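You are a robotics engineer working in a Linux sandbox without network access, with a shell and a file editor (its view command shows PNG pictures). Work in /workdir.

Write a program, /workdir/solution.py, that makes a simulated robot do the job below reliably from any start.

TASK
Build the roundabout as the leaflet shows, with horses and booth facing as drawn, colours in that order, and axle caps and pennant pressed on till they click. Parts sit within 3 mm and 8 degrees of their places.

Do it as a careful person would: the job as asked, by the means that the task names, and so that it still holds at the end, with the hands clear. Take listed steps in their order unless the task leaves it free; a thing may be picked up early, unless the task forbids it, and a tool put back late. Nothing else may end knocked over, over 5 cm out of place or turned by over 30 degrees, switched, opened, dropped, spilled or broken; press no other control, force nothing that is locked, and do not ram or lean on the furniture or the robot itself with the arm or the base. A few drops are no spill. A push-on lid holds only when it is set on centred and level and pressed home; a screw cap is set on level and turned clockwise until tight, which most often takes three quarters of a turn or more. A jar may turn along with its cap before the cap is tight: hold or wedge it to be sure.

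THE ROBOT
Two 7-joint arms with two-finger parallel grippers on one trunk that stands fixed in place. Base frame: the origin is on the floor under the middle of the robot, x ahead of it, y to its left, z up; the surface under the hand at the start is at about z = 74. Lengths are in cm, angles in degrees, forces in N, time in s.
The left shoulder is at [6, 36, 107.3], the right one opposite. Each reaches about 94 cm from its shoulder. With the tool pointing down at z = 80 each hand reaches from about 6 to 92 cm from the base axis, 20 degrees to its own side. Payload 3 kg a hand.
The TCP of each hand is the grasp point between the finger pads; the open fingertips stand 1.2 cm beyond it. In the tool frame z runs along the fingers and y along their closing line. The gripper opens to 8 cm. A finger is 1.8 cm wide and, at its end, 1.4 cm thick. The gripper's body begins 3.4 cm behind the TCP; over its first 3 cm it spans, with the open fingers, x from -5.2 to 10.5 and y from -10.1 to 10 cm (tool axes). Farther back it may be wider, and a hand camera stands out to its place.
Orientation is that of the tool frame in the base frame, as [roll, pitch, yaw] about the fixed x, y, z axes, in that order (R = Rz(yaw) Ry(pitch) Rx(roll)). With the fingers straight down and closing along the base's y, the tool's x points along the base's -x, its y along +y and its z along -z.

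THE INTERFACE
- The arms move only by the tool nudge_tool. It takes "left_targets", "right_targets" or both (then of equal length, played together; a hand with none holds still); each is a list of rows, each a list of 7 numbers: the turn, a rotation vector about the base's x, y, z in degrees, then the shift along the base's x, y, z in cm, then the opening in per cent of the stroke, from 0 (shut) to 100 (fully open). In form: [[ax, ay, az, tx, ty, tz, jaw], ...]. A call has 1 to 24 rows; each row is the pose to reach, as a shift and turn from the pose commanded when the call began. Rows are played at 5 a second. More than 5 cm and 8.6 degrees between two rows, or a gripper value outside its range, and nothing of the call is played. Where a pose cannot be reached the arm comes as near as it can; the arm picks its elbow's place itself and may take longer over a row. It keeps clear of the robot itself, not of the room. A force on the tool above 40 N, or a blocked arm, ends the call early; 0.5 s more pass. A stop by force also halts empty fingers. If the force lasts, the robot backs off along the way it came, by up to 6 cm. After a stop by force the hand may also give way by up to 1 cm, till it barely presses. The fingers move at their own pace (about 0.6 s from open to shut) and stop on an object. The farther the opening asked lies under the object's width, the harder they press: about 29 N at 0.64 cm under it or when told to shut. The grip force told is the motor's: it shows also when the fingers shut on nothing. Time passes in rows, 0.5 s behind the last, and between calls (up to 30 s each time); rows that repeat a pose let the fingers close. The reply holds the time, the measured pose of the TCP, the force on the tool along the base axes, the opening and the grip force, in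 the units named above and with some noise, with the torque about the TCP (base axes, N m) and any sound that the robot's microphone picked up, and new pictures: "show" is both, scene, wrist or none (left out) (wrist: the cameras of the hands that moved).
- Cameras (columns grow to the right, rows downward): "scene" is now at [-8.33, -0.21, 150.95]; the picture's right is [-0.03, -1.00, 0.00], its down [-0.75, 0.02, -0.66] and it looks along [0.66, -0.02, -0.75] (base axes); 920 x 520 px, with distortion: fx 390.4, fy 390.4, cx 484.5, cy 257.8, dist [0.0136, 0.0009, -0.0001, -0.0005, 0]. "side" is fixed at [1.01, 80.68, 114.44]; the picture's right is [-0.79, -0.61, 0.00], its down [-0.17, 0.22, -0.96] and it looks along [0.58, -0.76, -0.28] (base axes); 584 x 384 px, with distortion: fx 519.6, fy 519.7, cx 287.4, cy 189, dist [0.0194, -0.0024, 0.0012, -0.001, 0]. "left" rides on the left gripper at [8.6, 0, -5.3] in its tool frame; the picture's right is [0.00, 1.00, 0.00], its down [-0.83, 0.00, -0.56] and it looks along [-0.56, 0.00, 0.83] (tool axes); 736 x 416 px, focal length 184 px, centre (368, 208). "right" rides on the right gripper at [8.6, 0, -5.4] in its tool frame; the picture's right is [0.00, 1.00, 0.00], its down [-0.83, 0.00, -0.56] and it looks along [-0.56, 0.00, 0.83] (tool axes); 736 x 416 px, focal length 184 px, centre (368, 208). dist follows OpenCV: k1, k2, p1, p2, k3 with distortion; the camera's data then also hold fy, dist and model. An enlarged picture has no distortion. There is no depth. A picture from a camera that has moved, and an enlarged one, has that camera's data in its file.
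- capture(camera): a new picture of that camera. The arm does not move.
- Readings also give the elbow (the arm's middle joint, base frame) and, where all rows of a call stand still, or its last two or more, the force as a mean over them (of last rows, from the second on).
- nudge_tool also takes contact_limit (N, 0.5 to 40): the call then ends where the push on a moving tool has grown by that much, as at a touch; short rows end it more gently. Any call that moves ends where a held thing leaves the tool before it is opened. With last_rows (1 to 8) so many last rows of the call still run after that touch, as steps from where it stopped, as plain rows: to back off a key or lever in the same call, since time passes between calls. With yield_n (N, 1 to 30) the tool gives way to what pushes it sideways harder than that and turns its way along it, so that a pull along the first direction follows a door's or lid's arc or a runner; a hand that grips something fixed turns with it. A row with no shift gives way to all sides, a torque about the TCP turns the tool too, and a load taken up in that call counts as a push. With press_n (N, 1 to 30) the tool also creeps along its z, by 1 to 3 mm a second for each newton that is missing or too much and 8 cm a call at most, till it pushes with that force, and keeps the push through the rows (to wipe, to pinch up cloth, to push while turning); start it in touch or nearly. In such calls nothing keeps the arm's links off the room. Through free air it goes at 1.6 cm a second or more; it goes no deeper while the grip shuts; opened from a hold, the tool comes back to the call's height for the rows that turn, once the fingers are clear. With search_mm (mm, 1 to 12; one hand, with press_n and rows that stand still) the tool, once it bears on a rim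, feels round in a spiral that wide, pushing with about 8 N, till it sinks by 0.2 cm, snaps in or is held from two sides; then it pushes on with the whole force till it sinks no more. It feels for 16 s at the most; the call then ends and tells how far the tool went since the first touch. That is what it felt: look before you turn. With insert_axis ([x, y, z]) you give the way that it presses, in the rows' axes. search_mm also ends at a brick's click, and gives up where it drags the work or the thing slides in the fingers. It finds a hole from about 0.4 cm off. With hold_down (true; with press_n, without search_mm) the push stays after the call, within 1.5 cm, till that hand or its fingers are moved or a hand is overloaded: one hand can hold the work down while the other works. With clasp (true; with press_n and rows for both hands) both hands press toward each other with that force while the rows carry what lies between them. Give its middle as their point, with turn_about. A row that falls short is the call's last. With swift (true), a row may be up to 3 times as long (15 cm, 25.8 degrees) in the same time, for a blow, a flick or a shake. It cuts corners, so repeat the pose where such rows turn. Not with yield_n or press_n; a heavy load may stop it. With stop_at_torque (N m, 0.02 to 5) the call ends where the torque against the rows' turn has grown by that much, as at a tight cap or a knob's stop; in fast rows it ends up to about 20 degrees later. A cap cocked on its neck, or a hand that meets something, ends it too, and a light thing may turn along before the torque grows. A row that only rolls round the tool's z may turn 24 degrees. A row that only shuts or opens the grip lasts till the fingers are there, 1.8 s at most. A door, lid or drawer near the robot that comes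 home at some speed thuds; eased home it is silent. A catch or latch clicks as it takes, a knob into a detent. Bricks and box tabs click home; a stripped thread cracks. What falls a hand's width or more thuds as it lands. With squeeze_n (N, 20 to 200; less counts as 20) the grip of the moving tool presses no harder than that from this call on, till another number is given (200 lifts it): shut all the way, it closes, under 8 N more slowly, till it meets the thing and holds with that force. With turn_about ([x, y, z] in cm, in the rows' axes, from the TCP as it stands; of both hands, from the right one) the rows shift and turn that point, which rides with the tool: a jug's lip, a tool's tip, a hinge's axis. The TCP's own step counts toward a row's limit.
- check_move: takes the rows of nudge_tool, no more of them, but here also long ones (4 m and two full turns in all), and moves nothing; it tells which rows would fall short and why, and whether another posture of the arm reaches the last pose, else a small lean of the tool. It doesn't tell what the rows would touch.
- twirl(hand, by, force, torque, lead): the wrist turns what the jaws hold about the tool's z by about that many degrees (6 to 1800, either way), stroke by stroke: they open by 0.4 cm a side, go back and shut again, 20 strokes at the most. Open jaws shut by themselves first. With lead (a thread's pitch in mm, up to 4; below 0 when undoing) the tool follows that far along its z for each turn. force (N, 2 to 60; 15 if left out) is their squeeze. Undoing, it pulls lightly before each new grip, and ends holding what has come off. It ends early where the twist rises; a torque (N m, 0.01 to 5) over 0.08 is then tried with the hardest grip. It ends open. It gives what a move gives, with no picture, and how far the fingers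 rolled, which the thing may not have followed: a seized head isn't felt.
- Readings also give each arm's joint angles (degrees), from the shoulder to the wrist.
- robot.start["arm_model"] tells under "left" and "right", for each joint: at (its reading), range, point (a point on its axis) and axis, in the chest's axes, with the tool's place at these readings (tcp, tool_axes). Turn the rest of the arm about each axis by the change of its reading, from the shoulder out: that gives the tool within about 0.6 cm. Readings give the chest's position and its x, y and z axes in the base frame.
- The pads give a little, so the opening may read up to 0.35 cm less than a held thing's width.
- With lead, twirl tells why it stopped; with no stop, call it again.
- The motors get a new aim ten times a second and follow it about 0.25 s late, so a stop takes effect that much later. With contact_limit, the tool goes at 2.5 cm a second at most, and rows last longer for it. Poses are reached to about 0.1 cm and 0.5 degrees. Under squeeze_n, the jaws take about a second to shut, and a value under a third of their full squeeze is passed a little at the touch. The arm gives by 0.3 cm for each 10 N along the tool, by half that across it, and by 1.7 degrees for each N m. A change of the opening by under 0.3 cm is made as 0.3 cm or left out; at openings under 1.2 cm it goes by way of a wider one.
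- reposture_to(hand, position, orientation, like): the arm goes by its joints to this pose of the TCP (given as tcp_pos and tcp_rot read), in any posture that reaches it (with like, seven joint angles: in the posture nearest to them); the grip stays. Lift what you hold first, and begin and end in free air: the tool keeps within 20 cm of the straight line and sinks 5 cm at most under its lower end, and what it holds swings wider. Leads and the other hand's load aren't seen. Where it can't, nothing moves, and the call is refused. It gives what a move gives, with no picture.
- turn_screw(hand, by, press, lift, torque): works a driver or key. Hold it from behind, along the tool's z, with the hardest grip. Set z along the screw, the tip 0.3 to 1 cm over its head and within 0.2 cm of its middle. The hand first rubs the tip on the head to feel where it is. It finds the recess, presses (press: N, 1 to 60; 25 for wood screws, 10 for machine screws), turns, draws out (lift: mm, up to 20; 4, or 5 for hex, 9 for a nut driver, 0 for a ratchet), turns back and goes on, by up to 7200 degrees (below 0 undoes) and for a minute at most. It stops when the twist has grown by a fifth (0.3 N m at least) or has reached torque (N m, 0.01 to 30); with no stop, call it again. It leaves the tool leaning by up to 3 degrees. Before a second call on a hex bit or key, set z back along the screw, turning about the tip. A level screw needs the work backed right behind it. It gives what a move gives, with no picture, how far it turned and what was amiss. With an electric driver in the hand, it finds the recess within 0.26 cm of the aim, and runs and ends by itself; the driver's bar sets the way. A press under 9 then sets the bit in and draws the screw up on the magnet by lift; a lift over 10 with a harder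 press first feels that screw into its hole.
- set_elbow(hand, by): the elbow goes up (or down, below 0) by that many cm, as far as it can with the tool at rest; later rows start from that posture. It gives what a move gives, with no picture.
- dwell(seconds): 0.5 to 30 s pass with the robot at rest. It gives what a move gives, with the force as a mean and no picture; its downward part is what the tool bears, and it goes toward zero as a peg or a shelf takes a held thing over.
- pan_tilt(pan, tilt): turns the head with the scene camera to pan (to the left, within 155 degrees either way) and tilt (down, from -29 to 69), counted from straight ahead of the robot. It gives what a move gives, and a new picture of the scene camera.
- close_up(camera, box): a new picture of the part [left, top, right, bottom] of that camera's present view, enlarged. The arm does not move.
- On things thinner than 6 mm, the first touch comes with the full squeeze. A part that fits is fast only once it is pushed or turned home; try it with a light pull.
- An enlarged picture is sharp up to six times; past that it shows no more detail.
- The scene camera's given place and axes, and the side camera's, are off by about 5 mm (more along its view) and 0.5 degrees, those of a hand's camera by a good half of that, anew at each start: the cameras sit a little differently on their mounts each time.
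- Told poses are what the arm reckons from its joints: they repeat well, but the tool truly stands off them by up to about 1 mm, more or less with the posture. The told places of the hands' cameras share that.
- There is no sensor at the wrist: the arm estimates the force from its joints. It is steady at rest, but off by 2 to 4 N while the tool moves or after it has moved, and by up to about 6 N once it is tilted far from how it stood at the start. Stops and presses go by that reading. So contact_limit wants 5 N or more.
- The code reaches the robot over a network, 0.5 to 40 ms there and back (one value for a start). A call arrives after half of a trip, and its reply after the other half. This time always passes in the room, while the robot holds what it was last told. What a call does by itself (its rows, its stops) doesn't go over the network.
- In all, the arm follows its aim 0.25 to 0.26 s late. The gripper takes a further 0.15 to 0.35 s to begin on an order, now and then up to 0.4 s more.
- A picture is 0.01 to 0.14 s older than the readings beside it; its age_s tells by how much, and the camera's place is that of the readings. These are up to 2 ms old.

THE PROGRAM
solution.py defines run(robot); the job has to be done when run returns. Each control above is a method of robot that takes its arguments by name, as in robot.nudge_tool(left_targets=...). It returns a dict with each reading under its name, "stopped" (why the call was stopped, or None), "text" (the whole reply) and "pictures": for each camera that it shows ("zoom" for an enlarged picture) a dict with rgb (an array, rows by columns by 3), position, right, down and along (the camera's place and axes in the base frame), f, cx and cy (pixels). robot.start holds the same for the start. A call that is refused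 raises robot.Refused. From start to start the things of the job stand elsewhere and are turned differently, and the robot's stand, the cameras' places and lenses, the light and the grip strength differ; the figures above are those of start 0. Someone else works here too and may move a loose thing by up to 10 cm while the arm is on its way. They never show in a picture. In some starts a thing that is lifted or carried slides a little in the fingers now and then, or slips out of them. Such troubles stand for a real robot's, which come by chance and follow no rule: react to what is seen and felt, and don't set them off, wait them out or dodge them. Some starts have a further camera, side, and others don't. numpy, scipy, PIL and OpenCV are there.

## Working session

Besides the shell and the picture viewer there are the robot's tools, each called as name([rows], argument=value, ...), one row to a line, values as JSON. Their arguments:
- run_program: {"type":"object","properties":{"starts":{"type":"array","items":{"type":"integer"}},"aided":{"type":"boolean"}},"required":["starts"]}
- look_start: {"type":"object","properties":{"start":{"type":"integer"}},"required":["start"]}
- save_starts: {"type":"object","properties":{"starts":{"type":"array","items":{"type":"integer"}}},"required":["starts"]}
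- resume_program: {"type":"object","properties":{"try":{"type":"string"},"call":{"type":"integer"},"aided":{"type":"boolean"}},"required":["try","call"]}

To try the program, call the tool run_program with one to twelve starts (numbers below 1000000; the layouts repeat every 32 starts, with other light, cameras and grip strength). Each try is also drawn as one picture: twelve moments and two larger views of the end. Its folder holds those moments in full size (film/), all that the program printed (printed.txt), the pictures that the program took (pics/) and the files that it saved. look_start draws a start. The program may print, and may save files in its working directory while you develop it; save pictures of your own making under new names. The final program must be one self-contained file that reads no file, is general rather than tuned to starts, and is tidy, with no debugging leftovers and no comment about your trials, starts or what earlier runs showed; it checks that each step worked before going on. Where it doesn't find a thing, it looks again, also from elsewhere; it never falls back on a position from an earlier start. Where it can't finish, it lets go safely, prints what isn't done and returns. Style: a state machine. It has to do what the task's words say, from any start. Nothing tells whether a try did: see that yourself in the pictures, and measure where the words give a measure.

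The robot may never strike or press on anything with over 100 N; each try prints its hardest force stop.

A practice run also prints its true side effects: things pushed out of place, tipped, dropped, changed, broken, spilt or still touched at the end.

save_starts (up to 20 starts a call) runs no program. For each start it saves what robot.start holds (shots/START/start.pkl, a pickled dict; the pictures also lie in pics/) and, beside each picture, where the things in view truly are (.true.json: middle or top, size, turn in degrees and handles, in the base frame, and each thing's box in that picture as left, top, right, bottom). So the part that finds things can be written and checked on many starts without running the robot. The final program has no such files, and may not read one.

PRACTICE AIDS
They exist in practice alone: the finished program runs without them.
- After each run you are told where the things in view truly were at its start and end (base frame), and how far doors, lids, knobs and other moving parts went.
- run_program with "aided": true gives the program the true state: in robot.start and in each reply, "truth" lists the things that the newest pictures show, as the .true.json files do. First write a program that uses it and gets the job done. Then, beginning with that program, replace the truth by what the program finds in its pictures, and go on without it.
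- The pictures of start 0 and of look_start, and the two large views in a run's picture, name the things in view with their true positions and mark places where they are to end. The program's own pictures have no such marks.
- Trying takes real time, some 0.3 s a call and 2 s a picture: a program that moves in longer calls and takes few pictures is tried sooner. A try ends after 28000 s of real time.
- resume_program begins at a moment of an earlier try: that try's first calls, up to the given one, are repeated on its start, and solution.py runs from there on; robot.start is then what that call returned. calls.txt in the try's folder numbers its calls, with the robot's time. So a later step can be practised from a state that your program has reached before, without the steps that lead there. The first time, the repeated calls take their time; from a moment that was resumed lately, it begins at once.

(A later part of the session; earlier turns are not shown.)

```bash
cd /workdir/dev; cat src/j_job.py
```

```text
# ---------------------------------------------------------------------------------------------
# The job
# ---------------------------------------------------------------------------------------------

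class State(Enum):
    SURVEY = auto()
    CALIBRATE = auto()
    REHEARSE = auto()
    CHOOSE = auto()
    SEARCH = auto()
    EXAMINE = auto()
    SHIFT_MODEL = auto()
    APPROACH = auto()
    GRASP = auto()
    CARRY = auto()
    FIND_MODEL = auto()
    LOWER = auto()
    PRESS = auto()
    RELEASE = auto()
    CHECK = auto()
    RECOVER = auto()
    RETREAT = auto()
    DONE = auto()


TOUCH, GUIDED = 6.0, (10.0, 14.0)   # N: at a touch; where a pin's chamfer guides a part, at first and later
FEELING = 7.0           # the last stretch of a hand's way down, in which a touch stops it
HEADROOM = 2.0          # that a travelling hand keeps over the heights
MAST_GRIP = (0, 0, MAST_HEIGHT - 1.5)
MODEL_LIFT, MODEL_WEIGHT = 1.7, 22.0    # cm, N
SEARCH_ROUND = 6        # looks for missing parts, the first of them with the head
DITHER = [(0, 0), (0, 0), (0.12, 0), (-0.12, 0), (0, 0.1), (0, -0.1)]   # along and across the camera's view


def flight(arm, goal, lowest, hop, skyline, points):
    """The lowest clear way to a pose: where to rise to, and the poses and postures to swing
    through, in which no joint turns by more than a hop (degrees) from one to the next."""
    kinematics = arm.kinematics
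    postures = np.array([arm.joints, kinematics.solve([goal])[0][0]])
    for level in np.arange(lowest, max(lowest, 118) + 1, 2.0):
        start, end = (raised(tool, max(level - tool[2, 3], 0)) for tool in (arm.aim, goal))
        postures, misses = kinematics.solve([start, end], postures, rounds=6)
        path = np.linspace(*postures, 40)
        touching = skyline.touches(kinematics.links(path))
        leaving = np.logical_and.accumulate(touching[:-1])
        if (misses.max() < 0.3 and touching.sum() == leaving.sum()
                and overhang(skyline.hand, kinematics.forward(path)[0], points).max() < -HEADROOM):
            hops = np.linspace(*postures, int(np.abs(postures[1] - postures[0]).max() / hop) + 2)[1:]
            return start, list(zip([*kinematics.forward(hops)[0][:-1], end], hops))
    return None, []


def twist(thing, place):
    """By how much a thing is turned from the nearest of the ways in which it looks right in its place."""
    period = thing.kind.period
    return wrapped(heading((inverse(place) @ thing.pose)[:, 0]), period) if period else 0.0


def sits(thing, seat, place):
    """Whether a thing is well within the tolerance of its place. What is pressed on may face any way."""
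    return length((thing.pose - place)[:3, 3]) < 0.25 and (seat.pressed or abs(twist(thing, place)) < 7)


def on_table(where):
    """The level pose of the base that is nearest to a pose."""
    return shift(*where[:2, 3], TABLE_HEIGHT + PLATE_HEIGHT) @ turn(Z, heading(where[:, 0]))


class Job:
    """The state machine: each state is a method that returns the next state."""

    def __init__(self, robot):
        self.robot = robot
        self.arms = [Arm(robot, side) for side in ("left", "right")]
        self.site = self.head = self.head_fix = self.base_seen = self.explained = None
        self.seat = self.plan = self.held = self.origin = self.last_seen = self.doubtful = None
        self.errands, self.barred = [], []
        self.tries = collections.Counter()
        self.given_up = False

    def run(self):
        state = State.SURVEY
        while state is not State.DONE:
            try:
                state = getattr(self, state.name.lower())()
            except Slipped:
                state = State.RECOVER
            except self.robot.Refused as refusal:
                state = State.DONE if self.exhausted("refusal", 2) else self.give_up(refusal)
        undone = [seat.kind.name for seat in SEATS if not self.site or seat not in self.site.fitted]
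        print("Not fitted: " + ", ".join(undone) if undone else "The roundabout is built.")

    def give_up(self, reason):
        print("Giving up:", reason)
        self.given_up = True
        return self.replan(None) if self.held else State.RETREAT

    def exhausted(self, what, limit):
        """Counts a try at something for the present seat; tells whether there were too many."""
        self.tries[what, self.seat] += 1
        return self.tries[what, self.seat] > limit

    # Moving

    def body(self, arm):
        """Points on a hand and on what it holds, in the tool frame."""
        points = hand_points(round(max(arm.jaw, arm.opening), 1), 1.0)
        if self.held and arm is self.plan.arm:
            points = np.concatenate([points, carry(inverse(self.plan.grip), self.held.kind.mesh.points(0.6))])
        return points

    def hovering(self, arm, tool, least=0.0):
        """The pose raised until the hand is over all that stands near."""
        return raised(tool, max(overhang(self.site.skyline(self.held).hand, [tool], self.body(arm))[0], least))

    def fly(self, arm, goal):
        """Takes a hand up and over all that is in the way, to above a pose."""
        skyline, points = self.site.skyline(self.held), self.body(arm)
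        low = min(arm.aim[2, 3], goal[2, 3])
        for lowest, hop in ((low, 130), (low, 45), (106, 45)):
            start, hops = flight(arm, goal, lowest, hop, skyline, points)
            if hops and arm.move(start, rest=0) and all(arm.swing(*hop) for hop in hops):
                return True
        return False

    def travel(self, arm, goal):
        """Parks the other hand and brings this one to a pose, if need be by way of open space."""
        self.park([other for other in self.arms if other is not arm and goal is not arm.park])
        hub = (48, arm.park[1, 3] / 2, 100)
        if not (self.fly(arm, goal) or all(
                self.fly(arm, stop) for stop in (pose(arm.aim[:3, :3], hub), pose(goal[:3, :3], hub), goal))):
            return False
        if arm.aim[2, 3] - goal[2, 3] > FEELING + 1 and not arm.move(raised(goal, FEELING), stride=2.5, rest=0):
            return False
        return distance(arm.aim, goal) < 0.05 or arm.move(goal, stride=0.5, contact_limit=2 * TOUCH)

    def park(self, arms):
        for arm in arms:
            if distance(arm.tool, arm.park) > 1:
                self.travel(arm, arm.park)

    def visit(self, point, yaws, onward=np.eye(4)):
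        """Brings a hand over a point, its camera looking toward one of the yaws, from where it can
        also make an onward motion; gives its arm."""
        skyline, choices = self.site.skyline(), []
        for arm in self.arms:
            tools = np.array([self.hovering(arm, hand_pose(point, yaw, lean)) for yaw in yaws for lean in (0, -25, 25)])
            costs = (np.maximum(strain(arm, tools, skyline), strain(arm, onward @ tools, skyline))
                     + (tools[:, 2, 3] - point[2]) / 4 + 3 * (1 + tools[:, 2, 2]) + distance(arm.tool, tools[0]) / 40)
            choices += [(cost, arm, tool) for cost, tool in zip(costs, tools) if np.isfinite(cost)]
        choices.sort(key=lambda choice: choice[0])
        return next((arm for _, arm, tool in choices[:3] if self.travel(arm, tool)), None)

    # Looking

    def head_view(self, attempt):
        self.park(self.arms)
        view = scene_view(self.robot, attempt)
        view.camera = view.camera @ self.head_fix
        return view

    def look_at(self, arm, thing, margin):
        """An enlarged view of a thing, in which the fingers and all other things can hide it."""
        view = arm.look(carry(thing.pose, thing.kind.mesh.vertices), margin)
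        return view.behind(self.site.items(thing) + arm.fingers)

    def sight(self, arm, thing):
        """Measures where a loose thing lies, or forgets it if it is not there; tells which."""
        view = self.look_at(arm, thing, 1.5)
        if thing.propped:
            seen = prop(thing.kind, view, view.project(thing.middle), self.site.items(thing), [thing.pose])
        else:
            seen = flagged(relocate(thing, view, 1.0), view)
        if seen.score < LIKELY:
            self.forget(thing)
        else:
            thing.pose, thing.score, thing.faced = seen.pose, seen.score, seen.faced
        return thing in self.site.loose

    def forget(self, thing):
        self.site.loose.remove(thing)
        self.last_seen = thing.middle

    def missing(self):
        """The kinds of the parts that are neither fitted nor known to lie somewhere."""
        wanted = collections.Counter(seat.kind for seat in SEATS if seat not in self.site.fitted)
        return list((wanted - collections.Counter(thing.kind for thing in self.site.loose)).elements())

    def find_parts(self, view):
        """Adds the missing parts that a view shows to what is known; they are then no longer clutter.
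        What has fallen on the model is the first to be moved."""
        things = detect(view, self.missing(), self.site.items())
        self.site.loose += things
        self.errands = [thing for thing in things if thing.propped] + self.errands
        self.explained |= cv2.dilate(silhouette(self.head, [thing.item for thing in things]), disc(8)) > 0
        self.site.clutter = clutter(self.head, self.explained)

    def measure_grip(self):
        """Measures how the part sits in the fingers; tells whether it has slid."""
        plan, thing = self.plan, self.held
        arm, before = plan.arm, plan.grip
        thing.pose = arm.tool @ inverse(plan.grip)
        if arm.opening < 0.4 * min(pinch.width for pinch in thing.kind.pinches):
            raise Slipped
        view = self.look_at(arm, thing, 1.0)
        seen = refit(thing, view)
        thing.score = seen.score
        if seen.score > LIKELY:
            thing.pose, plan.grip = seen.pose, inverse(seen.pose) @ arm.tool
        return distance(before, plan.grip) > 0.25

    def measure_model(self, arm):
        """Measures where the base stands; tells whether it is about where it was believed to be."""
        site = self.site
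        view = arm.look(carry(site.base, BASE.vertices * (1, 1, 0)), 2.0).behind(site.items()[1:] + arm.fingers)
        base, score = fit_base([site.base @ turn(Z, spin) for spin in (0, -7, 7, -14, 14)], view, 2.0)
        if score > LIKELY:
            site.move_base(on_table(base))
        return score > LIKELY

    def measure_seat(self):
        """Finds the deck, or else the base with what is on its mast, and so the plan's seat;
        tells whether they are there."""
        plan, site = self.plan, self.site
        arm, seat, frame = plan.arm, plan.seat, site.where(plan.seat)
        if seat.on_deck:
            group, spread = [site.fitted[DECK_SEAT]], (0.1, 0.1, 0.07, 1.0, 1.0, 3.0)
        else:
            group = [thing for other, thing in site.fitted.items() if other.on_mast]
            spread = (0.15, 0.15, 0.07, 0.2, 0.2, 0.7)
        items = [(BASE, site.base)] * (not seat.on_deck) + [thing.item for thing in group]
        screens = [thing.item for thing in (*site.fitted.values(), *site.loose) if thing not in group] + arm.fingers
        origin = items[0][1]
        view = arm.look([frame[:3, 3], plan.thing.middle, origin[:3, 3]], 5.5)
        step, score = track(items, screens, view, spread)
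        if score < 0.3:
            return False
        plan.frame = nudged(origin, step) @ inverse(origin) @ frame
        if seat.on_deck:
            site.move_deck(nudged(origin, step))
        else:
            site.move_base(on_table(nudged(origin, step)))
        return True

    def square_deck(self):
        """Turns the deck, by the horse that is held on its pins, back to where the leaflet has it."""
        plan, deck = self.plan, self.site.fitted[DECK_SEAT]
        arm, before, angle = plan.arm, plan.arm.tool, twist(deck, self.site.where(DECK_SEAT))
        if abs(angle) > 1:
            arm.move(spun(arm.aim, -angle, deck.middle), stride=0.1, rest=2, contact_limit=TOUCH)
            motion = spun(np.eye(4), difference(before, arm.tool)[5], deck.middle)
            plan.frame = motion @ plan.frame
            self.site.move_deck(motion @ deck.pose)

    def peer_round(self):
        """Measures a seat that the held part hides from beside it, and comes back over it."""
        plan = self.plan
        arm = plan.arm
        aside = shift(*polar(-9, arm.kinematics.bearing(plan.over[:3, 3]))) @ plan.over
        return self.travel(arm, self.hovering(arm, aside)) and self.measure_seat() and self.travel(arm, plan.over)

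    # Choosing

    def adopt(self, plans):
        """Takes the best of the plans whose poses have not been found out of reach."""
        def allowed(plan):
            return not any(arm is plan.arm and min(distance(tool, plan.pick), distance(tool, plan.place)) < 2.5
                           for arm, tool in self.barred)

        plan = next(filter(allowed, sorted(plans, key=lambda plan: plan.cost)), None)
        self.plan = plan or self.plan
        return bool(plan)

    def replan(self, seat):
        """Finds a new way to a seat or a free spot for the held part; else it goes back where it lay."""
        plan = self.plan
        picks = {plan.arm: Grips.of([(plan.grip, plan.width, 0.0, 0.0)])}
        plans = Planner(self.site, plan.thing, seat).options(picks)
        if not self.adopt([replace(other, cost=other.cost + distance(plan.place, other.place) / 5) for other in plans]):
            self.plan = replace(plan, frame=None, stance=self.origin @ inverse(plan.grip))
        return State.CARRY

    # States

    def survey(self):
        """Finds the base with the head camera."""
        if self.exhausted("survey", 4):
            return self.give_up("the cameras don't find the base")
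        for arm in self.arms:
            arm.move(raised(arm.tool, max(108 - arm.tool[2, 3], 0)), rest=0)
            arm.move(arm.park)
        self.head = scene_view(self.robot, self.tries["survey", None] - 1)
        base, score = find_base(self.head)
        if score < 0.5:
            return State.SURVEY
        self.explained = cv2.dilate(silhouette(self.head, [(BASE, base)]), disc(8)) > 0
        self.site, self.base_seen = Site(self.arms, on_table(base), clutter(self.head, self.explained)), base
        return State.CALIBRATE

    def calibrate(self):
        """Finds how the three cameras sit from their views of the base, then finds the parts."""
        site, bases = self.site, []
        middle, plate = carry(site.base, BASE.middle * (1, 1, 0)), carry(site.base, BASE.vertices * (1, 1, 0))
        for arm in self.arms:
            views, bearing = [], arm.kinematics.bearing(middle)
            over = middle + (*polar(-8, bearing), 17 + self.tries["survey", None])
            for yaw, lean in ((-75, 0), (0, 18), (75, 0), (0, -18)):
                self.travel(arm, hand_pose(over, bearing + yaw, lean))
                views.append(arm.look(plate, 0.5))
            arm.table_hue = np.median([view.commonest_hue([(BASE, site.base)]) for view in views], axis=0)
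            for view in views:
                view.table_hue = arm.table_hue
            found = calibrate(views, site.base)
            if not found:
                self.park(self.arms)
                return State.SURVEY
            arm.mount = arm.mount @ nudged(np.eye(4), found[0])
            bases.append(found[1])
        site.base = on_table(np.mean(bases, axis=0))
        for arm, base in zip(self.arms, bases):
            arm.offset = shift(*(site.base - base)[:3, 3])
            arm.tool, arm.aim = arm.offset @ arm.tool, arm.offset @ arm.aim
        told = self.head.camera
        step = align([(BASE, self.head, lambda step: inverse(nudged(told, step)) @ site.base)], [0.5] * 6,
                     (3, 2, 2), difference(told, site.base @ inverse(self.base_seen) @ told))
        self.head.camera = nudged(told, step)
        self.head_fix = inverse(told) @ self.head.camera
        self.find_parts(self.head)
        return State.REHEARSE

    def rehearse(self):
        """Finds the parts that lie or that the growing model would shut in, to move them beforehand."""
        future = self.site.supposing(self.site.base)
        for seat in SEATS:
            things = [thing for thing in future.loose if thing.kind is seat.kind]
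            if things:
                plans = [plan for thing in things for plan in Planner(future, thing, seat).options()[:1]]
                future.loose.remove(min(plans, key=lambda plan: plan.cost).thing if plans else things[0])
                self.errands += [] if plans and tilt(things[0].pose) < 20 else things[:1]
            future.fitted[seat] = Thing(seat.kind, future.where(seat))
        return State.CHOOSE

    def choose(self):
        """Picks the next part to move and a plan for it."""
        site = self.site
        self.errands = [errand for errand in self.errands if isinstance(errand, Berth) or errand in site.loose]
        self.seat = next((seat for seat in SEATS if seat not in site.fitted), None)
        if self.given_up or not self.seat:
            return State.RETREAT
        if self.exhausted("choose", 40):
            return self.give_up(f"the {self.seat.kind.name} would not go on")
        if self.errands and isinstance(self.errands[0], Berth):
            return State.SHIFT_MODEL
        seat = None if self.errands else self.seat
        things = (list(itertools.takewhile(lambda errand: errand in site.loose, self.errands))
                  or [thing for thing in site.loose if thing.kind is seat.kind])
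        if not things or (self.missing() and self.tries["search", self.seat] % SEARCH_ROUND):
            return State.SEARCH
        if self.adopt([plan for thing in things for plan in Planner(site, thing, seat).options()]):
            return State.APPROACH
        self.doubtful = things[0]
        if not self.tries[self.doubtful, self.seat]:
            return State.EXAMINE
        way = [] if self.exhausted("clear the way", 6) else site.clearing(things[0], seat)
        if way or self.errands:
            self.errands = way + self.errands if way else self.errands[1:]
        elif self.barred:
            self.barred = []
        else:
            return State.EXAMINE
        return State.CHOOSE

    def examine(self):
        """Takes a close look, each time from another side, at a part for which there is no plan."""
        thing = self.doubtful
        if self.exhausted(thing, 4):
            return self.give_up(f"no hand can take the {thing.kind.name}")
        arm = self.visit(thing.middle, np.array([0, 120, 240]) + 40 * self.tries[thing, self.seat])
        return State.CHOOSE if arm and self.sight(arm, thing) else State.SEARCH

    def search(self):
        """Looks for the missing parts: with the head, and in between with a hand from close by,
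        where a part was last seen and round the model."""
        if self.exhausted("search", 3 * SEARCH_ROUND):
            return self.give_up(f"the {self.seat.kind.name} is nowhere to be seen")
        count = self.tries["search", self.seat]
        if count % SEARCH_ROUND == 1:
            view = self.head_view(count // SEARCH_ROUND)
            bare = bare_table(view)
            for thing in list(self.site.loose):
                covered = bare[silhouette(view, [thing.item]) > 0]
                if thing.kind.colour != GREY and covered.sum() > 0.6 * len(covered):
                    self.site.loose.remove(thing)
        else:
            centre = self.site.base[:3, 3] if self.last_seen is None or count % 2 else self.last_seen
            yaw = 137.5 * count
            point = np.array([*centre[:2] + polar(1.5 * count // 2, yaw + 180), TABLE_HEIGHT])
            height = 14 + 2 * max((kind.mesh.radius for kind in self.missing()), default=0)
            arm = self.visit(point + (0, 0, height), (yaw - 40, yaw, yaw + 40))
            if not arm:
                return State.SEARCH
            arm.grip(STROKE)
            view = arm.look([point], 10.0)
        self.find_parts(view)
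        return State.CHOOSE

    def shift_model(self):
        """Lifts the model a little by its mast and stands it on the first errand's berth. The mast is
        off the middle, so the model hangs level only if the fingers close along the base."""
        site, berth = self.site, self.errands[0].pose
        if distance(site.base, berth) < 0.3 or self.exhausted(self.errands[0], 4):
            self.errands.pop(0)
            return State.CHOOSE
        others = site.lying_in(site.swept(berth) & ~site.swept(site.base))
        if others:
            self.errands = others + self.errands
            return State.CHOOSE
        mast, motion = carry(site.base, MAST_GRIP), berth @ inverse(site.base)
        lengthwise = heading(site.base[:, 0]) + np.array([-90, 90])
        arm = self.visit(mast, lengthwise, motion) or self.visit(mast, range(0, 360, 30), motion)
        if not arm or not self.measure_model(arm):
            return State.FIND_MODEL
        pick = pose(arm.aim[:3, :3], carry(site.base, MAST_GRIP))
        grip = inverse(site.base) @ pick
        arm.move(raised(pick, 4), jaw=3.0, rest=4)
        if arm.move(pick, stride=0.5, contact_limit=TOUCH + 2):
            with contextlib.suppress(Slipped):
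                arm.grip(0)
                arm.move(raised(arm.aim, MODEL_LIFT), stride=0.25, rest=2)
                arm.move(raised(berth @ grip, MODEL_LIFT), stride=0.5, contact_limit=MODEL_WEIGHT)
                arm.move(raised(arm.aim, pick[2, 3] - arm.aim[2, 3] - 0.15), stride=0.15,
                         contact_limit=MODEL_WEIGHT + TOUCH)
            site.move_base(on_table(arm.tool @ inverse(grip)))
            arm.grip(3.0)
        arm.move(raised(arm.aim, 4), stride=1.0)
        return State.CHOOSE if self.measure_model(arm) else State.FIND_MODEL

    def approach(self):
        """Hovers over the part and measures where it lies."""
        plan = self.plan
        arm, thing = plan.arm, plan.thing
        arm.jaw, believed = min(plan.width + 3.5, STROKE), thing.pose
        if not self.travel(arm, self.hovering(arm, plan.pick, 2.0)) or not arm.reaches(plan.pick):
            self.barred.append((arm, plan.pick))
            return State.CHOOSE
        if not self.sight(arm, thing):
            return State.SEARCH
        if not thing.faced:
            thing.faced = True
            other = self.visit(thing.middle, hand_yaw(plan.pick) + np.array([-90, 90]))
            return State.CHOOSE if not other or self.sight(other, thing) else State.SEARCH
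        if distance(believed, thing.pose) < 0.15:
            return State.GRASP
        plans = Planner(self.site, thing, plan.seat).options()
        for other in plans:
            other.cost -= 2.0 * (other.arm is arm and distance(other.pick, plan.pick) < 1.2)
        if not self.adopt(plans):
            return State.CHOOSE
        if self.plan.arm is arm and distance(self.plan.pick, plan.pick) < 1.5:
            return State.GRASP
        return State.CHOOSE if self.exhausted("approach", 10) else State.APPROACH

    def grasp(self):
        """Goes down round the part, shuts the fingers and lifts it."""
        plan = self.plan
        arm, thing, pick = plan.arm, plan.thing, plan.pick
        above, wide = raised(pick, arm.tool[2, 3] - pick[2, 3]), span(plan.width, plan.skew) + 2 * GAP
        arm.move(above, jaw=wide, rest=4)
        arm.move(pick, stride=0.5, contact_limit=TOUCH)
        if arm.tool[2, 3] - pick[2, 3] < 0.2:
            if arm.stopped:
                arm.move(raised(arm.tool, 0.08))
            arm.grip(0)
        if arm.jaw or not -0.45 < arm.opening - plan.width < 0.25:
            arm.grip(wide)
            arm.move(above)
            self.barred += [(arm, pick)] * self.exhausted("grasp", 1)
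            return State.CHOOSE
        gripped = inverse(plan.grip)
        gripped[(0, 2), 3] = (inverse(arm.tool) @ pick @ gripped)[(0, 2), 3]
        self.held, self.origin, plan.grip = thing, arm.tool, inverse(gripped)
        arm.move(above, stride=1.5)
        return State.CARRY

    def carry(self):
        """Brings the part over its place and lines it up."""
        plan = self.plan
        arm = plan.arm
        if self.exhausted("carry", 60):
            return State.RELEASE if self.given_up else self.give_up(f"the {plan.thing.kind.name} can't be put down")
        if self.measure_grip():
            return self.replan(plan.seat)
        over = plan.over
        if distance(arm.tool, over) > 1 and not (self.travel(arm, over) and arm.reaches(plan.place)):
            self.barred.append((arm, plan.place))
            return self.replan(plan.seat)
        for _ in range(3):
            if self.measure_grip():
                return self.replan(plan.seat)
            if plan.seated and not self.measure_seat():
                return State.LOWER if self.peer_round() else State.FIND_MODEL
            over, before = plan.over, arm.tool
            arm.move(over, rest=2)
            if distance(before, over) < 0.15:
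                break
        return State.LOWER

    def find_model(self):
        """The model is not where it was: finds it again with the head."""
        view = self.head_view(self.tries["find model", self.seat])
        base, score = find_base(view.behind(self.site.assembly()[1:]))
        if score > 0.4:
            self.site.move_base(on_table(base))
        if self.exhausted("find model", 8) or (score < 0.4 and self.exhausted("miss model", 2)):
            return self.give_up("the model is not in sight")
        return self.replan(self.plan.seat) if self.held else State.CHOOSE

    def miss(self):
        """The part did not go on its pin: it is lined up anew, or set down to be taken afresh."""
        self.tries["thread", self.plan.seat] += 1
        return State.CARRY if self.tries["thread", self.plan.seat] % len(DITHER) else self.replan(None)

    def lower(self):
        """Lowers the part until it is in its place or meets something."""
        plan = self.plan
        arm, seat, above = plan.arm, plan.seat, plan.arm.aim
        drop = above[2, 3] - plan.place[2, 3]
        if not plan.seated:
            arm.move(raised(above, -drop), stride=0.25, contact_limit=TOUCH)
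            return State.RELEASE
        attempt, unloaded = self.tries["thread", seat] % len(DITHER), arm.force[2]
        aside = turn(Z, hand_yaw(above))[:2, :2] @ DITHER[attempt]
        if aside.any():
            arm.move(shift(*aside) @ above)
        threaded, arm.clicked = shift(*aside, -min(drop - 0.05, HOVER + 0.8)) @ above, False
        arm.move(threaded, stride=0.15, contact_limit=GUIDED[attempt > 0])
        bearing = arm.tool[2, 3] - threaded[2, 3] > 0.12 and arm.force[2] > unloaded + TOUCH
        if (above[2, 3] - arm.tool[2, 3] < HOVER + 0.35 or (bearing and not seat.pressed)
                or (seat.on_two_pins and self.measure_grip())):
            arm.move(above)
            return self.miss()
        if seat.pressed:
            return State.PRESS
        for short, stride in ((0.7, 0.45), (0.03, 0.15), (0.03, 0.15)):
            way = arm.tool[2, 3] - plan.place[2, 3] - short
            if way > 0.07:
                arm.move(raised(arm.aim, -way), stride=stride, contact_limit=TOUCH + 2)
                if arm.stopped and arm.tool[2, 3] - (plan.frame @ plan.grip)[2, 3] < seat.fall:
                    break
        return State.RELEASE

    def press(self):
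        """Pushes a cap or the pennant on till it clicks."""
        arm = self.plan.arm
        for force in (16, 24, 30):
            if not arm.clicked:
                arm.move(arm.aim, rest=12, press_n=force, insert_axis=[0, 0, -1])
        if arm.clicked:
            return State.RELEASE
        arm.move(self.plan.over, stride=0.5)
        return self.miss()

    def release(self):
        """Lets go and rises."""
        plan = self.plan
        arm = plan.arm
        if arm.stopped:
            arm.move(raised(arm.tool, 0.05))
        if plan.seated and plan.seat.on_deck and arm.opening > plan.width / 2:
            self.square_deck()
        self.held.pose, self.held.propped = arm.tool @ inverse(plan.grip), False
        self.held = None
        arm.grip(plan.width + 2 * GAP)
        arm.move(self.hovering(arm, arm.aim, 2.0), stride=1.0)
        arm.grip(min(plan.width + 3.5, STROKE))
        return State.CHECK

    def check(self):
        """Sees where the part has come to rest."""
        plan, site = self.plan, self.site
        thing = plan.thing
        self.errands = [other for other in self.errands if other is not thing]
        if plan.seated:
            thing.pose = shift(*thing.pose[:2, 3], plan.frame[2, 3]) @ turn(Z, heading(thing.pose[:, 0]))
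        elif tilt(thing.pose) < thing.kind.stands + 5:
            thing.pose = shift(*thing.pose[:2, 3], TABLE_HEIGHT) @ turn(Z, heading(thing.pose[:, 0]))
        if (self.sight(plan.arm, thing) and plan.seated and sits(thing, plan.seat, plan.frame)
                and (plan.arm.clicked or not plan.seat.pressed)):
            site.loose.remove(thing)
            thing.pose = site.where(plan.seat) @ turn(Z, twist(thing, plan.frame))
            site.fitted[plan.seat] = thing
            self.barred = []
        return State.CHOOSE

    def recover(self):
        """The part has left the fingers: it may have fallen into its place, else it has to be found."""
        plan, thing = self.plan, self.held
        if not thing:
            return State.CHOOSE
        print(f"The {thing.kind.name} slipped out of the fingers.")
        if distance(raised(plan.arm.tool, plan.place[2, 3] - plan.arm.tool[2, 3]), plan.place) < 0.5:
            return State.RELEASE
        thing.pose, self.held = plan.arm.tool @ inverse(plan.grip), None
        self.forget(thing)
        return State.SEARCH

    def retreat(self):
        """Parks both hands."""
        if self.site:
            self.park(self.arms)
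        return State.DONE


def run(robot):
    Job(robot).run()
```

```bash
cd /workdir/dev; cat src/a_geometry.py src/b_parts.py
```

```text
"""Builds the model roundabout as its leaflet shows.

The head camera finds the base and the parts by fitting their meshes to its pictures. Then, step by
step, a hand takes the next part, measures it in the fingers and measures its pin with the hand
camera, threads it on by touch and checks that it sits. A part that lies badly is first set down
upright, one that is shut in is freed, and one that has slipped or been moved is looked for again.
"""

import collections
import contextlib
import copy
import functools
import itertools
from dataclasses import dataclass, replace
from enum import Enum, auto
from typing import NamedTuple

import cv2
import numpy as np
from scipy.ndimage import grey_dilation
from scipy.optimize import least_squares
from scipy.spatial.transform import Rotation

X, Y, Z = np.eye(3)


# ---------------------------------------------------------------------------------------------
# Poses (4 x 4 matrices; cm and degrees)
# ---------------------------------------------------------------------------------------------

def pose(rotation, position):
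    matrix = np.eye(4)
    matrix[:3, :3], matrix[:3, 3] = rotation, position
    return matrix


def shift(x=0.0, y=0.0, z=0.0):
    return pose(np.eye(3), (x, y, z))


def turn(axis, degrees=1.0):
    return pose(cv2.Rodrigues(np.radians(np.asarray(axis, float) * degrees))[0], (0, 0, 0))


def inverse(matrix):
    return pose(matrix[:3, :3].T, -matrix[:3, :3].T @ matrix[:3, 3])


def carry(matrix, points):
    return np.asarray(points) @ matrix[:3, :3].T + matrix[:3, 3]


def nudged(matrix, step):
    """The pose shifted by step[:3] and turned about its own origin by step[3:], in outer axes."""
    return pose(turn(step[3:])[:3, :3] @ matrix[:3, :3], matrix[:3, 3] + step[:3])


def difference(start, end):
    """The step that nudges the one pose into the other."""
    spin = Rotation.from_matrix(end[:3, :3] @ start[:3, :3].T).as_rotvec(degrees=True)
    return np.concatenate([end[:3, 3] - start[:3, 3], spin])


def distance(start, end):
    """How far apart two poses are, ten degrees counting as a centimetre."""
    return length(difference(start, end) * (1, 1, 1, 0.1, 0.1, 0.1))


def raised(matrix, rise):
    return shift(z=rise) @ matrix


def spun(matrix, degrees, about):
    """The pose turned about the vertical through a point."""
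    return shift(*about) @ turn(Z, degrees) @ shift(*np.negative(about)) @ matrix


def length(vector):
    return np.linalg.norm(vector, axis=-1)


def unit(vector):
    return vector / np.maximum(length(vector), 1e-12)[..., None]


def heading(vector):
    return np.degrees(np.arctan2(vector[1], vector[0]))


def wrapped(degrees, period=360.0):
    return (degrees + period / 2) % period - period / 2


def tilt(matrix):
    """The angle between a pose's z axis and the vertical."""
    return np.degrees(np.arccos(np.clip(matrix[2, 2], -1, 1)))


# ---------------------------------------------------------------------------------------------
# Meshes
# ---------------------------------------------------------------------------------------------

RED, TEAL, GOLD, PURPLE, CREAM, GREY = range(6)


def lathe(profile, colours, at=(0.0, 0.0), sides=24):
    """A solid turned from a closed (radius, height) profile that runs outward along its foot.

    There is one colour for all, or one for each stretch of the profile; a tuple gives stripes."""
    angles = np.arange(sides) * 2 * np.pi / sides
    vertices = [(at[0] + max(r, 1e-3) * np.cos(a), at[1] + max(r, 1e-3) * np.sin(a), z)
                for r, z in profile for a in angles]
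    faces = []
    for low in range(len(profile)):
        high = (low + 1) % len(profile)
        colour = colours[low] if isinstance(colours, list) else colours
        stripes = colour if isinstance(colour, tuple) else (colour,)
        for side in range(sides):
            following = (side + 1) % sides
            corners = [low * sides + side, low * sides + following,
                       high * sides + following, high * sides + side]
            faces.append((corners, stripes[side * len(stripes) // sides]))
    return np.array(vertices), faces


def prism(outline, low, high, colour, frame=np.eye(4)):
    """A solid drawn out along the frame's z from an anticlockwise outline."""
    count = len(outline)
    vertices = carry(frame, [(x, y, z) for z in (low, high) for x, y in outline])
    faces = [(list(range(count))[::-1], colour), (list(range(count, 2 * count)), colour)]
    faces += [([i, (i + 1) % count, count + (i + 1) % count, count + i], colour)
              for i in range(count)]
    return vertices, faces


def rectangle(half_x, half_y, corner=0.0, steps=1, at=(0.0, 0.0)):
    """An outline with square, cut (one step) or rounded corners."""
    angles = np.linspace(0, np.pi / 2, steps + 1) if corner else [0.0]
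    return [(at[0] + sx * (half_x - corner) + corner * np.cos(a + quarter * np.pi / 2),
             at[1] + sy * (half_y - corner) + corner * np.sin(a + quarter * np.pi / 2))
            for quarter, (sx, sy) in enumerate(((1, 1), (-1, 1), (-1, -1), (1, -1)))
            for a in angles]


def circle(radius, at=(0.0, 0.0), sides=12):
    return [(at[0] + radius * np.cos(a), at[1] + radius * np.sin(a))
            for a in np.arange(sides) * 2 * np.pi / sides]


def patch(outline, height, colour, frame=np.eye(4)):
    """A flat mark, such as the mouth of a hole, that faces along the frame's z."""
    return (carry(frame, [(x, y, height + 0.002) for x, y in outline]),
            [(list(range(len(outline))), colour)])


def triangulate(points, normal):
    """Index triples that fill a flat polygon, by clipping its ears."""
    left, triangles = list(range(len(points))), []
    while len(left) > 4 or (len(left) == 4 and len(points) > 4):
        for k in range(len(left)):
            ear = [left[k - 1], left[k], left[(k + 1) % len(left)]]
            corners = points[ear]
            inward = np.cross(normal, np.roll(corners, -1, axis=0) - corners)
            others = points[[i for i in left if i not in ear]]
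            inside = (((others[:, None] - corners) * inward).sum(-1) > 0).all(1)
            if (corners[2] - corners[0]) @ inward[0] > 0 and not inside.any():
                break
        triangles.append(ear)
        left.pop(k)
    return triangles + [[left[0], left[i], left[i + 1]] for i in range(1, len(left) - 1)]


class Mesh:
    """Coloured triangles, and the edges between them that can show in a picture."""

    def __init__(self, *solids):
        triangles, colours, edges = [], [], []
        for vertices, faces in solids:
            sides = {}
            for corners, colour in faces:
                points = vertices[corners]
                normal = unit(np.cross(points, np.roll(points, -1, axis=0)).sum(0))
                for triple in triangulate(points, normal):
                    triangles.append(points[triple])
                    colours.append(colour)
                for pair in zip(corners, corners[1:] + corners[:1]):
                    sides.setdefault(tuple(sorted(pair)), []).append((normal, colour))
            for (a, b), meeting in sides.items():
                (first, colour), (second, other) = meeting[0], meeting[-1]
                sharp = len(meeting) == 1 or colour != other or first @ second < 0.8
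                edges.append(np.concatenate([vertices[a], vertices[b], first, second, [sharp]]))
        triangles, edges = np.array(triangles), np.array(edges)
        areas = length(np.cross(triangles[:, 1] - triangles[:, 0], triangles[:, 2] - triangles[:, 0]))
        self.triangles, self.colours = triangles[areas > 1e-3], np.array(colours)[areas > 1e-3]
        self.starts, self.ends = edges[:, 0:3], edges[:, 3:6]
        self.normals, self.sharp = (edges[:, 6:9], edges[:, 9:12]), edges[:, 12] > 0
        self.vertices = np.unique(self.triangles.reshape(-1, 3).round(3), axis=0)
        self.middle = (self.vertices.min(0) + self.vertices.max(0)) / 2
        self.radius = length(self.vertices - self.middle).max()

    @functools.cache
    def points(self, spacing):
        """Points all over the surface, about so far apart."""
        cloud = []
        for corners in self.triangles:
            sides = length(corners - np.roll(corners, 1, axis=0))
            apex, left, right = np.roll(corners, -sides.argmin() - 1, axis=0)
            out, over = np.meshgrid(*(np.linspace(0, 1, int(side / spacing) + 2)
                                      for side in (sides.max(), sides.min())))
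            cloud.append(apex + out.reshape(-1, 1) * (left - apex + over.reshape(-1, 1) * (right - left)))
        cloud = np.concatenate([self.vertices, *cloud])
        cloud = cloud[np.argsort(-length(cloud - self.middle), kind="stable")]
        return cloud[np.unique(np.floor(cloud / spacing), axis=0, return_index=True)[1]]


def cast(triangles, rays):
    """Along each ray from the origin: how many ray lengths to the first triangle, and which."""
    a, b, c = triangles.transpose(1, 0, 2)
    normals = np.cross(b - a, c - a)
    offsets = (normals * a).sum(1)
    facing = np.flatnonzero(offsets < 0)
    depth, which = np.full(len(rays), np.inf), np.full(len(rays), -1)
    a, b, c = a[facing], b[facing], c[facing]
    single = rays.astype(np.float32)
    inside = np.ones((len(rays), len(facing)), bool)
    for first, second in ((a, b), (b, c), (c, a)):
        inside &= single @ np.cross(first, second).astype(np.float32).T <= 0
    ray, face = np.nonzero(inside)
    face = facing[face]
    reach = offsets[face] / np.minimum((normals[face] * rays[ray]).sum(1), -1e-12)
    order = np.argsort(-reach)
    depth[ray[order]], which[ray[order]] = reach[order], face[order]
    return depth, which


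# ---------------------------------------------------------------------------------------------
# The kit. A part's origin is the middle of its foot. The base's origin is the foot of the mast,
# with x to the right and y to the back as the leaflet draws it.
# ---------------------------------------------------------------------------------------------

TABLE_HEIGHT = 74.0
PLATE_HEIGHT, MAST_HEIGHT, AXLE_HEIGHT, PIN_HEIGHT = 2.0, 13.0, 2.8, 0.9
IDLER_AXLE, CRANK_AXLE, BOOTH_PLACE = (5.5, 0.0), (8.6, 0.0), (8.3, 4.4)
HOLE_PITCH, DECK_FLOOR, HORSE_RING = 1.27, 0.2, 4.6
FRONT = turn(X, 90)


def polar(radius, degrees):
    return radius * np.cos(np.radians(degrees)), radius * np.sin(np.radians(degrees))


def hub(radius, bore, low, high, colour=GOLD, at=(0.0, 0.0)):
    return lathe([(bore, low), (radius, low), (radius, high - 0.045), (radius - 0.045, high),
                  (bore, high)], colour, at)


def pin(radius, low, high, at, colour=GREY):
    return lathe([(0, low), (radius, low), (radius, high - 0.17), (radius / 2, high), (0, high)],
                 colour, at, 12)


def base_mesh():
    outline = rectangle(8.69, 6.0, 0.5, 3, at=(1.7, 0.0))
    holes = [(1.7 + HOLE_PITCH * i, HOLE_PITCH * j) for i in range(-6, 7) for j in range(-4, 5)
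             if j or i not in (-2, -1, 3, 5, 6)]
    return Mesh(prism(outline, -PLATE_HEIGHT, -0.004, GREY), patch(outline, -0.004, PURPLE),
                *(patch(circle(0.21, at, 10), 0, GREY) for at in holes),
                pin(0.3, 0, MAST_HEIGHT, (0, 0)),
                *(hub(0.49, 0.2, 0, 0.78, at=at) for at in (IDLER_AXLE, CRANK_AXLE)),
                *(pin(0.2, 0.78, AXLE_HEIGHT, at) for at in (IDLER_AXLE, CRANK_AXLE)),
                *(pin(0.2, 0, PIN_HEIGHT, np.add(BOOTH_PLACE, (x, 0))) for x in (-0.8, 0.8)))


def gear_mesh(radius, hub_radius, bore, height, holes, hole_radius, hole_ring):
    disc = lathe([(hub_radius, 0), (radius, 0), (radius, 0.24), (hub_radius, 0.24)], GOLD, sides=36)
    return Mesh(disc, hub(hub_radius, bore, 0, height),
                *(patch(circle(hole_radius, polar(hole_ring, 360 * k / holes), 16), 0.24, GREY)
                  for k in range(holes)))


def deck_mesh():
    floor = lathe([(1.1, 0), (6.2, 0), (6.2, DECK_FLOOR), (5.89, DECK_FLOOR), (1.1, DECK_FLOOR)],
                  [PURPLE, PURPLE, PURPLE, CREAM, CREAM], sides=60)
    pins = [carry(turn(Z, 60 * k), (x, -HORSE_RING, 0))[:2] for k in range(6) for x in (-0.9, 0.9)]
    return Mesh(floor, hub(1.1, 0.35, 0, 2.0), *(pin(0.15, DECK_FLOOR, PIN_HEIGHT, at) for at in pins),
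                *(patch(circle(0.22, polar(2.54, 30 * k), 10), DECK_FLOOR, GREY) for k in range(12)))


def horse_mesh(colour):
    body = [(-1.5, 1.18), (-1.34, 1.22), (-0.83, 1.94), (0.61, 1.94), (1.11, 1.62), (0.98, 1.31),
            (1.23, 1.21), (1.4, 1.72), (1.02, 2.08), (1.1, 2.92), (1.52, 2.74), (1.7, 2.87),
            (1.15, 3.54), (1.05, 3.87), (0.9, 3.52), (0.3, 2.82), (-0.75, 2.76), (-1.25, 2.65),
            (-1.61, 2.77), (-1.7, 1.96), (-1.36, 2.52), (-1.13, 2.01)]
    saddle = rectangle(0.385, 0.35, 0.1, at=(-0.205, 2.57))
    return Mesh(prism(rectangle(1.51, 0.705, 0.3), 0, 0.77, CREAM),
                *(patch(circle(0.185, (x, 0)), 0.77, GREY) for x in (-0.9, 0.9)),
                prism(circle(0.187), 0.77, 1.94, GOLD), prism(body, -0.5, 0.5, colour, FRONT),
                prism(saddle, -0.53, 0.53, GOLD, FRONT))


def booth_mesh():
    return Mesh(prism(rectangle(1.4, 1.0, 0.1), 0, 3.2, CREAM),
                prism([(-1.5, 3.2), (1.5, 3.2), (0, 4.28)], -1.1, 1.1, RED, FRONT),
                patch(rectangle(0.95, 0.54, 0.25, 2, at=(0, 2.17)), 1.0, GREY, FRONT),
                patch(rectangle(1.0, 0.44, at=(0, 0.86)), 1.0, RED, FRONT))


def crank_mesh():
    wheel = [(0.25, 0.875), (1.754, 0.875), (1.8, 0.921), (1.8, 1.024), (1.754, 1.07), (0.25, 1.07)]
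    handle = [(0, 1.07), (0.345, 1.07), (0.345, 2.86), (0.25, 2.97), (0, 2.97)]
    return Mesh(lathe(wheel, RED, sides=32), lathe(handle, GREY, (1.35, 0), 16),
                lathe([(0.25, 0), (1.265, 0), (1.265, 0.875), (0.25, 0.875)], GREY))


def drum_mesh(colour):
    return Mesh(lathe([(0.33, 0), (1.2, 0), (1.2, 2.19), (0.33, 2.19)], (colour, CREAM) * 6))


def canopy_mesh():
    return Mesh(lathe([(0.9, 0), (5.71, 0), (5.71, 0.57), (0.9, 1.8)], (RED, CREAM) * 8, sides=48),
                hub(0.9, 0.34, 1.6, 2.65))


def cap_mesh():
    return Mesh(lathe([(0, 0.85), (0.24, 0.85), (0.24, 0), (0.605, 0), (0.65, 0.045), (0.65, 0.945),
                       (0.5, 1.1), (0, 1.1)], TEAL))


def pennant_mesh():
    knob = [(0, 0.83), (0.35, 0.83), (0.35, 0), (0.65, 0), (0.7, 0.05), (0.7, 0.96), (0.57, 1.1), (0, 1.1)]
    pole = [(0, 1.1), (0.13, 1.1), (0.13, 3.66), (0.07, 3.72), (0, 3.72)]
    return Mesh(lathe(knob, GOLD), lathe(pole, GOLD, sides=12),
                prism([(0.12, 2.55), (1.7, 3.11), (0.12, 3.63)], -0.02, 0.02, TEAL, FRONT))


class Pinch(NamedTuple):
    """Where the fingers can hold a part."""
    point: tuple
    width: float
    closing: tuple = None   # None where it is round: then any direction across its axis will do
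    cost: float = 0.0
    skew: float = 0.0       # by so many degrees the shutting fingers turn it on the table


@dataclass(eq=False)
class Kind:
    """A kind of part: its looks, the ways it can be held and the ways it can lie."""
    name: str
    mesh: Mesh
    colour: int             # the colour that it is first looked for by
    patch_size: tuple       # between what widths (cm) a square of that patch's area lies
    period: float           # the turn after which it looks the same; 0 for any turn
    pinches: list
    downs: tuple = ()       # its own directions, other than its foot, that can point down at rest
    stands: float = 16.0    # the tilt from which it settles when it is let go

    def rests(self):
        """Its poses on a level top: upright first."""
        rests = [np.eye(4)]
        for down in self.downs:
            lying = pose(Rotation.align_vectors([-Z], [unit(np.array(down, float))])[0].as_matrix(), (0, 0, 0))
            rests.append(shift(z=-carry(lying, self.mesh.vertices)[:, 2].min()) @ lying)
        return rests


def askew(pinch, *angles):
    """A pinch on flat faces, and the same with the fingers coming down askew by each angle."""
    return [pinch] + [pinch._replace(cost=pinch.cost + angle / 6, skew=sign * angle)
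                      for angle in angles for sign in (-1, 1)]


def horse_kind(name, colour):
    pinches = [*askew(Pinch((-0.1, 0, 2.4), 1.05, Y), 18, 32), Pinch((0, 0, 2.6), 3.35, X, 5.0),
               *askew(Pinch((-0.6, 0, 1.46), 2.92, Z, 6.0), 20)]
    return Kind(name, horse_mesh(colour), colour, (0.8, 3.2), 360, pinches,
                ((0, 1, 0.07), (0, -1, 0.07), (1, 0, -0.07), (-1, 0, -0.1), (-0.38, 0, 0.92)), 20.0)


def drum_kind(name, colour):
    return Kind(name, drum_mesh(colour), colour, (0.7, 3.0), 60,
                [Pinch((0, 0, 1.45), 2.4), *askew(Pinch((0, 0, 1.1), 2.2, Z, 4.0), 20)], (X,), 25.0)


BASE = base_mesh()
BOOTH = Kind("pay booth", booth_mesh(), RED, (1.0, 4.0), 360,
             [*askew(Pinch((0, 0, 1.85), 2.0, Y), 15), *askew(Pinch((0, 0, 1.85), 2.8, X), 15),
              Pinch((0, 0, 2.14), 4.28, Z, 6.0)],
             ((0, 1, -0.03), (0, -1, -0.03), (1, 0, -0.03), (-1, 0, -0.03), (0.58, 0, 0.81), (-0.58, 0, 0.81)))
COLLAR = Kind("thrust collar", Mesh(hub(0.9, 0.35, 0, 0.8, GREY)), GREY, (0.2, 1.8), 0,
              [Pinch((0, 0, 0.55), 1.8), *askew(Pinch((0, 0, 0.4), 0.8, Z, 4.0), 20)], (X,), 40.0)
GEAR = Kind("large gear", gear_mesh(3.54, 0.9, 0.35, 2.4, 6, 0.715, 2.165), GOLD, (3.5, 7.0), 60,
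            [Pinch((0, 0, 1.7), 1.8), Pinch((0, 0, 0.12), 7.08, cost=4.0)], (Z, (0.63, 0, 0.78)), 68.0)
IDLER = Kind("idler gear", gear_mesh(1.82, 0.65, 0.24, 1.1, 4, 0.373, 1.14), GOLD, (1.6, 4.2), 90,
             [Pinch((0, 0, 0.8), 1.3), Pinch((0, 0, 0.12), 3.64, cost=4.0)], (Z, (0.57, 0, 0.82)), 68.0)
CRANK = Kind("crank wheel", crank_mesh(), RED, (1.6, 4.0), 360, [Pinch((0, 0, 0.97), 3.6)],
             ((-0.55, 0, 0.83), (0.6, 0.74, 0.31), (0.6, -0.74, 0.31)), 45.0)
CAP = Kind("axle cap", cap_mesh(), TEAL, (0.7, 2.0), 0,
           [Pinch((0, 0, 0.6), 1.3), Pinch((0, 0, 0.35), 1.3, cost=1.0), *askew(Pinch((0, 0, 0.55), 1.1, Z, 4.0), 20)],
           (X, Z), 25.0)
DECK = Kind("deck", deck_mesh(), GOLD, (1.5, 3.5), 60, [Pinch((0, 0, 1.4), 2.2)])
RED_HORSE = horse_kind("red horse", RED)
TEAL_HORSE = horse_kind("teal horse", TEAL)
YELLOW_HORSE = horse_kind("yellow horse", GOLD)
PURPLE_DRUM = drum_kind("purple drum", PURPLE)
RED_DRUM = drum_kind("red drum", RED)
CANOPY = Kind("canopy", canopy_mesh(), GOLD, (0.9, 2.6), 45, [Pinch((0, 0, 2.35), 1.8)])
PENNANT = Kind("pennant", pennant_mesh(), GOLD, (0.8, 2.2), 360,
               [Pinch((0, 0, 0.55), 1.4), Pinch((0, 0, 1.86), 3.72, Z, 4.0)],
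               ((0.36, 0.93, 0), (0.36, -0.93, 0)), 22.0)


@dataclass(eq=False)
class Seat:
    """A part's place in the base's frame."""
    kind: Kind
    pose: np.ndarray
    entry: float            # the height of the tip of the pin that it goes on
    fall: float = 0.15      # how far it may slide down after it is let go
    pressed: bool = False
    on_deck: bool = False

    @property
    def on_mast(self):
        return self.entry == MAST_HEIGHT

    @property
    def on_two_pins(self):
        return self.on_deck or self.kind is BOOTH


DECK_HEIGHT = 3.2


def mast_seat(kind, height):
    return Seat(kind, shift(z=height), MAST_HEIGHT, fall=3.0)


def horse_seat(kind, slot):
    where = turn(Z, 60 * slot) @ shift(0, -HORSE_RING, DECK_HEIGHT + DECK_FLOOR)
    return Seat(kind, where, DECK_HEIGHT + PIN_HEIGHT, on_deck=True)


# The leaflet's steps, in their order. The slots count anticlockwise from the front of the deck.
SEATS = [
    Seat(BOOTH, shift(*BOOTH_PLACE), PIN_HEIGHT), mast_seat(COLLAR, 0.0),
    mast_seat(GEAR, 0.8), Seat(IDLER, shift(*IDLER_AXLE, 0.8), AXLE_HEIGHT, fall=0.5),
    Seat(CRANK, shift(*CRANK_AXLE, 0.8), AXLE_HEIGHT, fall=0.5),
    *(Seat(CAP, shift(*axle, 1.92), AXLE_HEIGHT, fall=0.0, pressed=True) for axle in (IDLER_AXLE, CRANK_AXLE)),
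    mast_seat(DECK, DECK_HEIGHT),
    horse_seat(RED_HORSE, 3), horse_seat(RED_HORSE, 0),
    horse_seat(YELLOW_HORSE, 2), horse_seat(YELLOW_HORSE, 5),
    horse_seat(TEAL_HORSE, 4), horse_seat(TEAL_HORSE, 1),
    mast_seat(PURPLE_DRUM, 5.2), mast_seat(RED_DRUM, 7.4),
    mast_seat(CANOPY, 9.6),
    Seat(PENNANT, shift(z=12.25), MAST_HEIGHT, fall=0.0, pressed=True),
]
DECK_SEAT, CANOPY_SEAT = (seat for seat in SEATS if seat.kind in (DECK, CANOPY))
```

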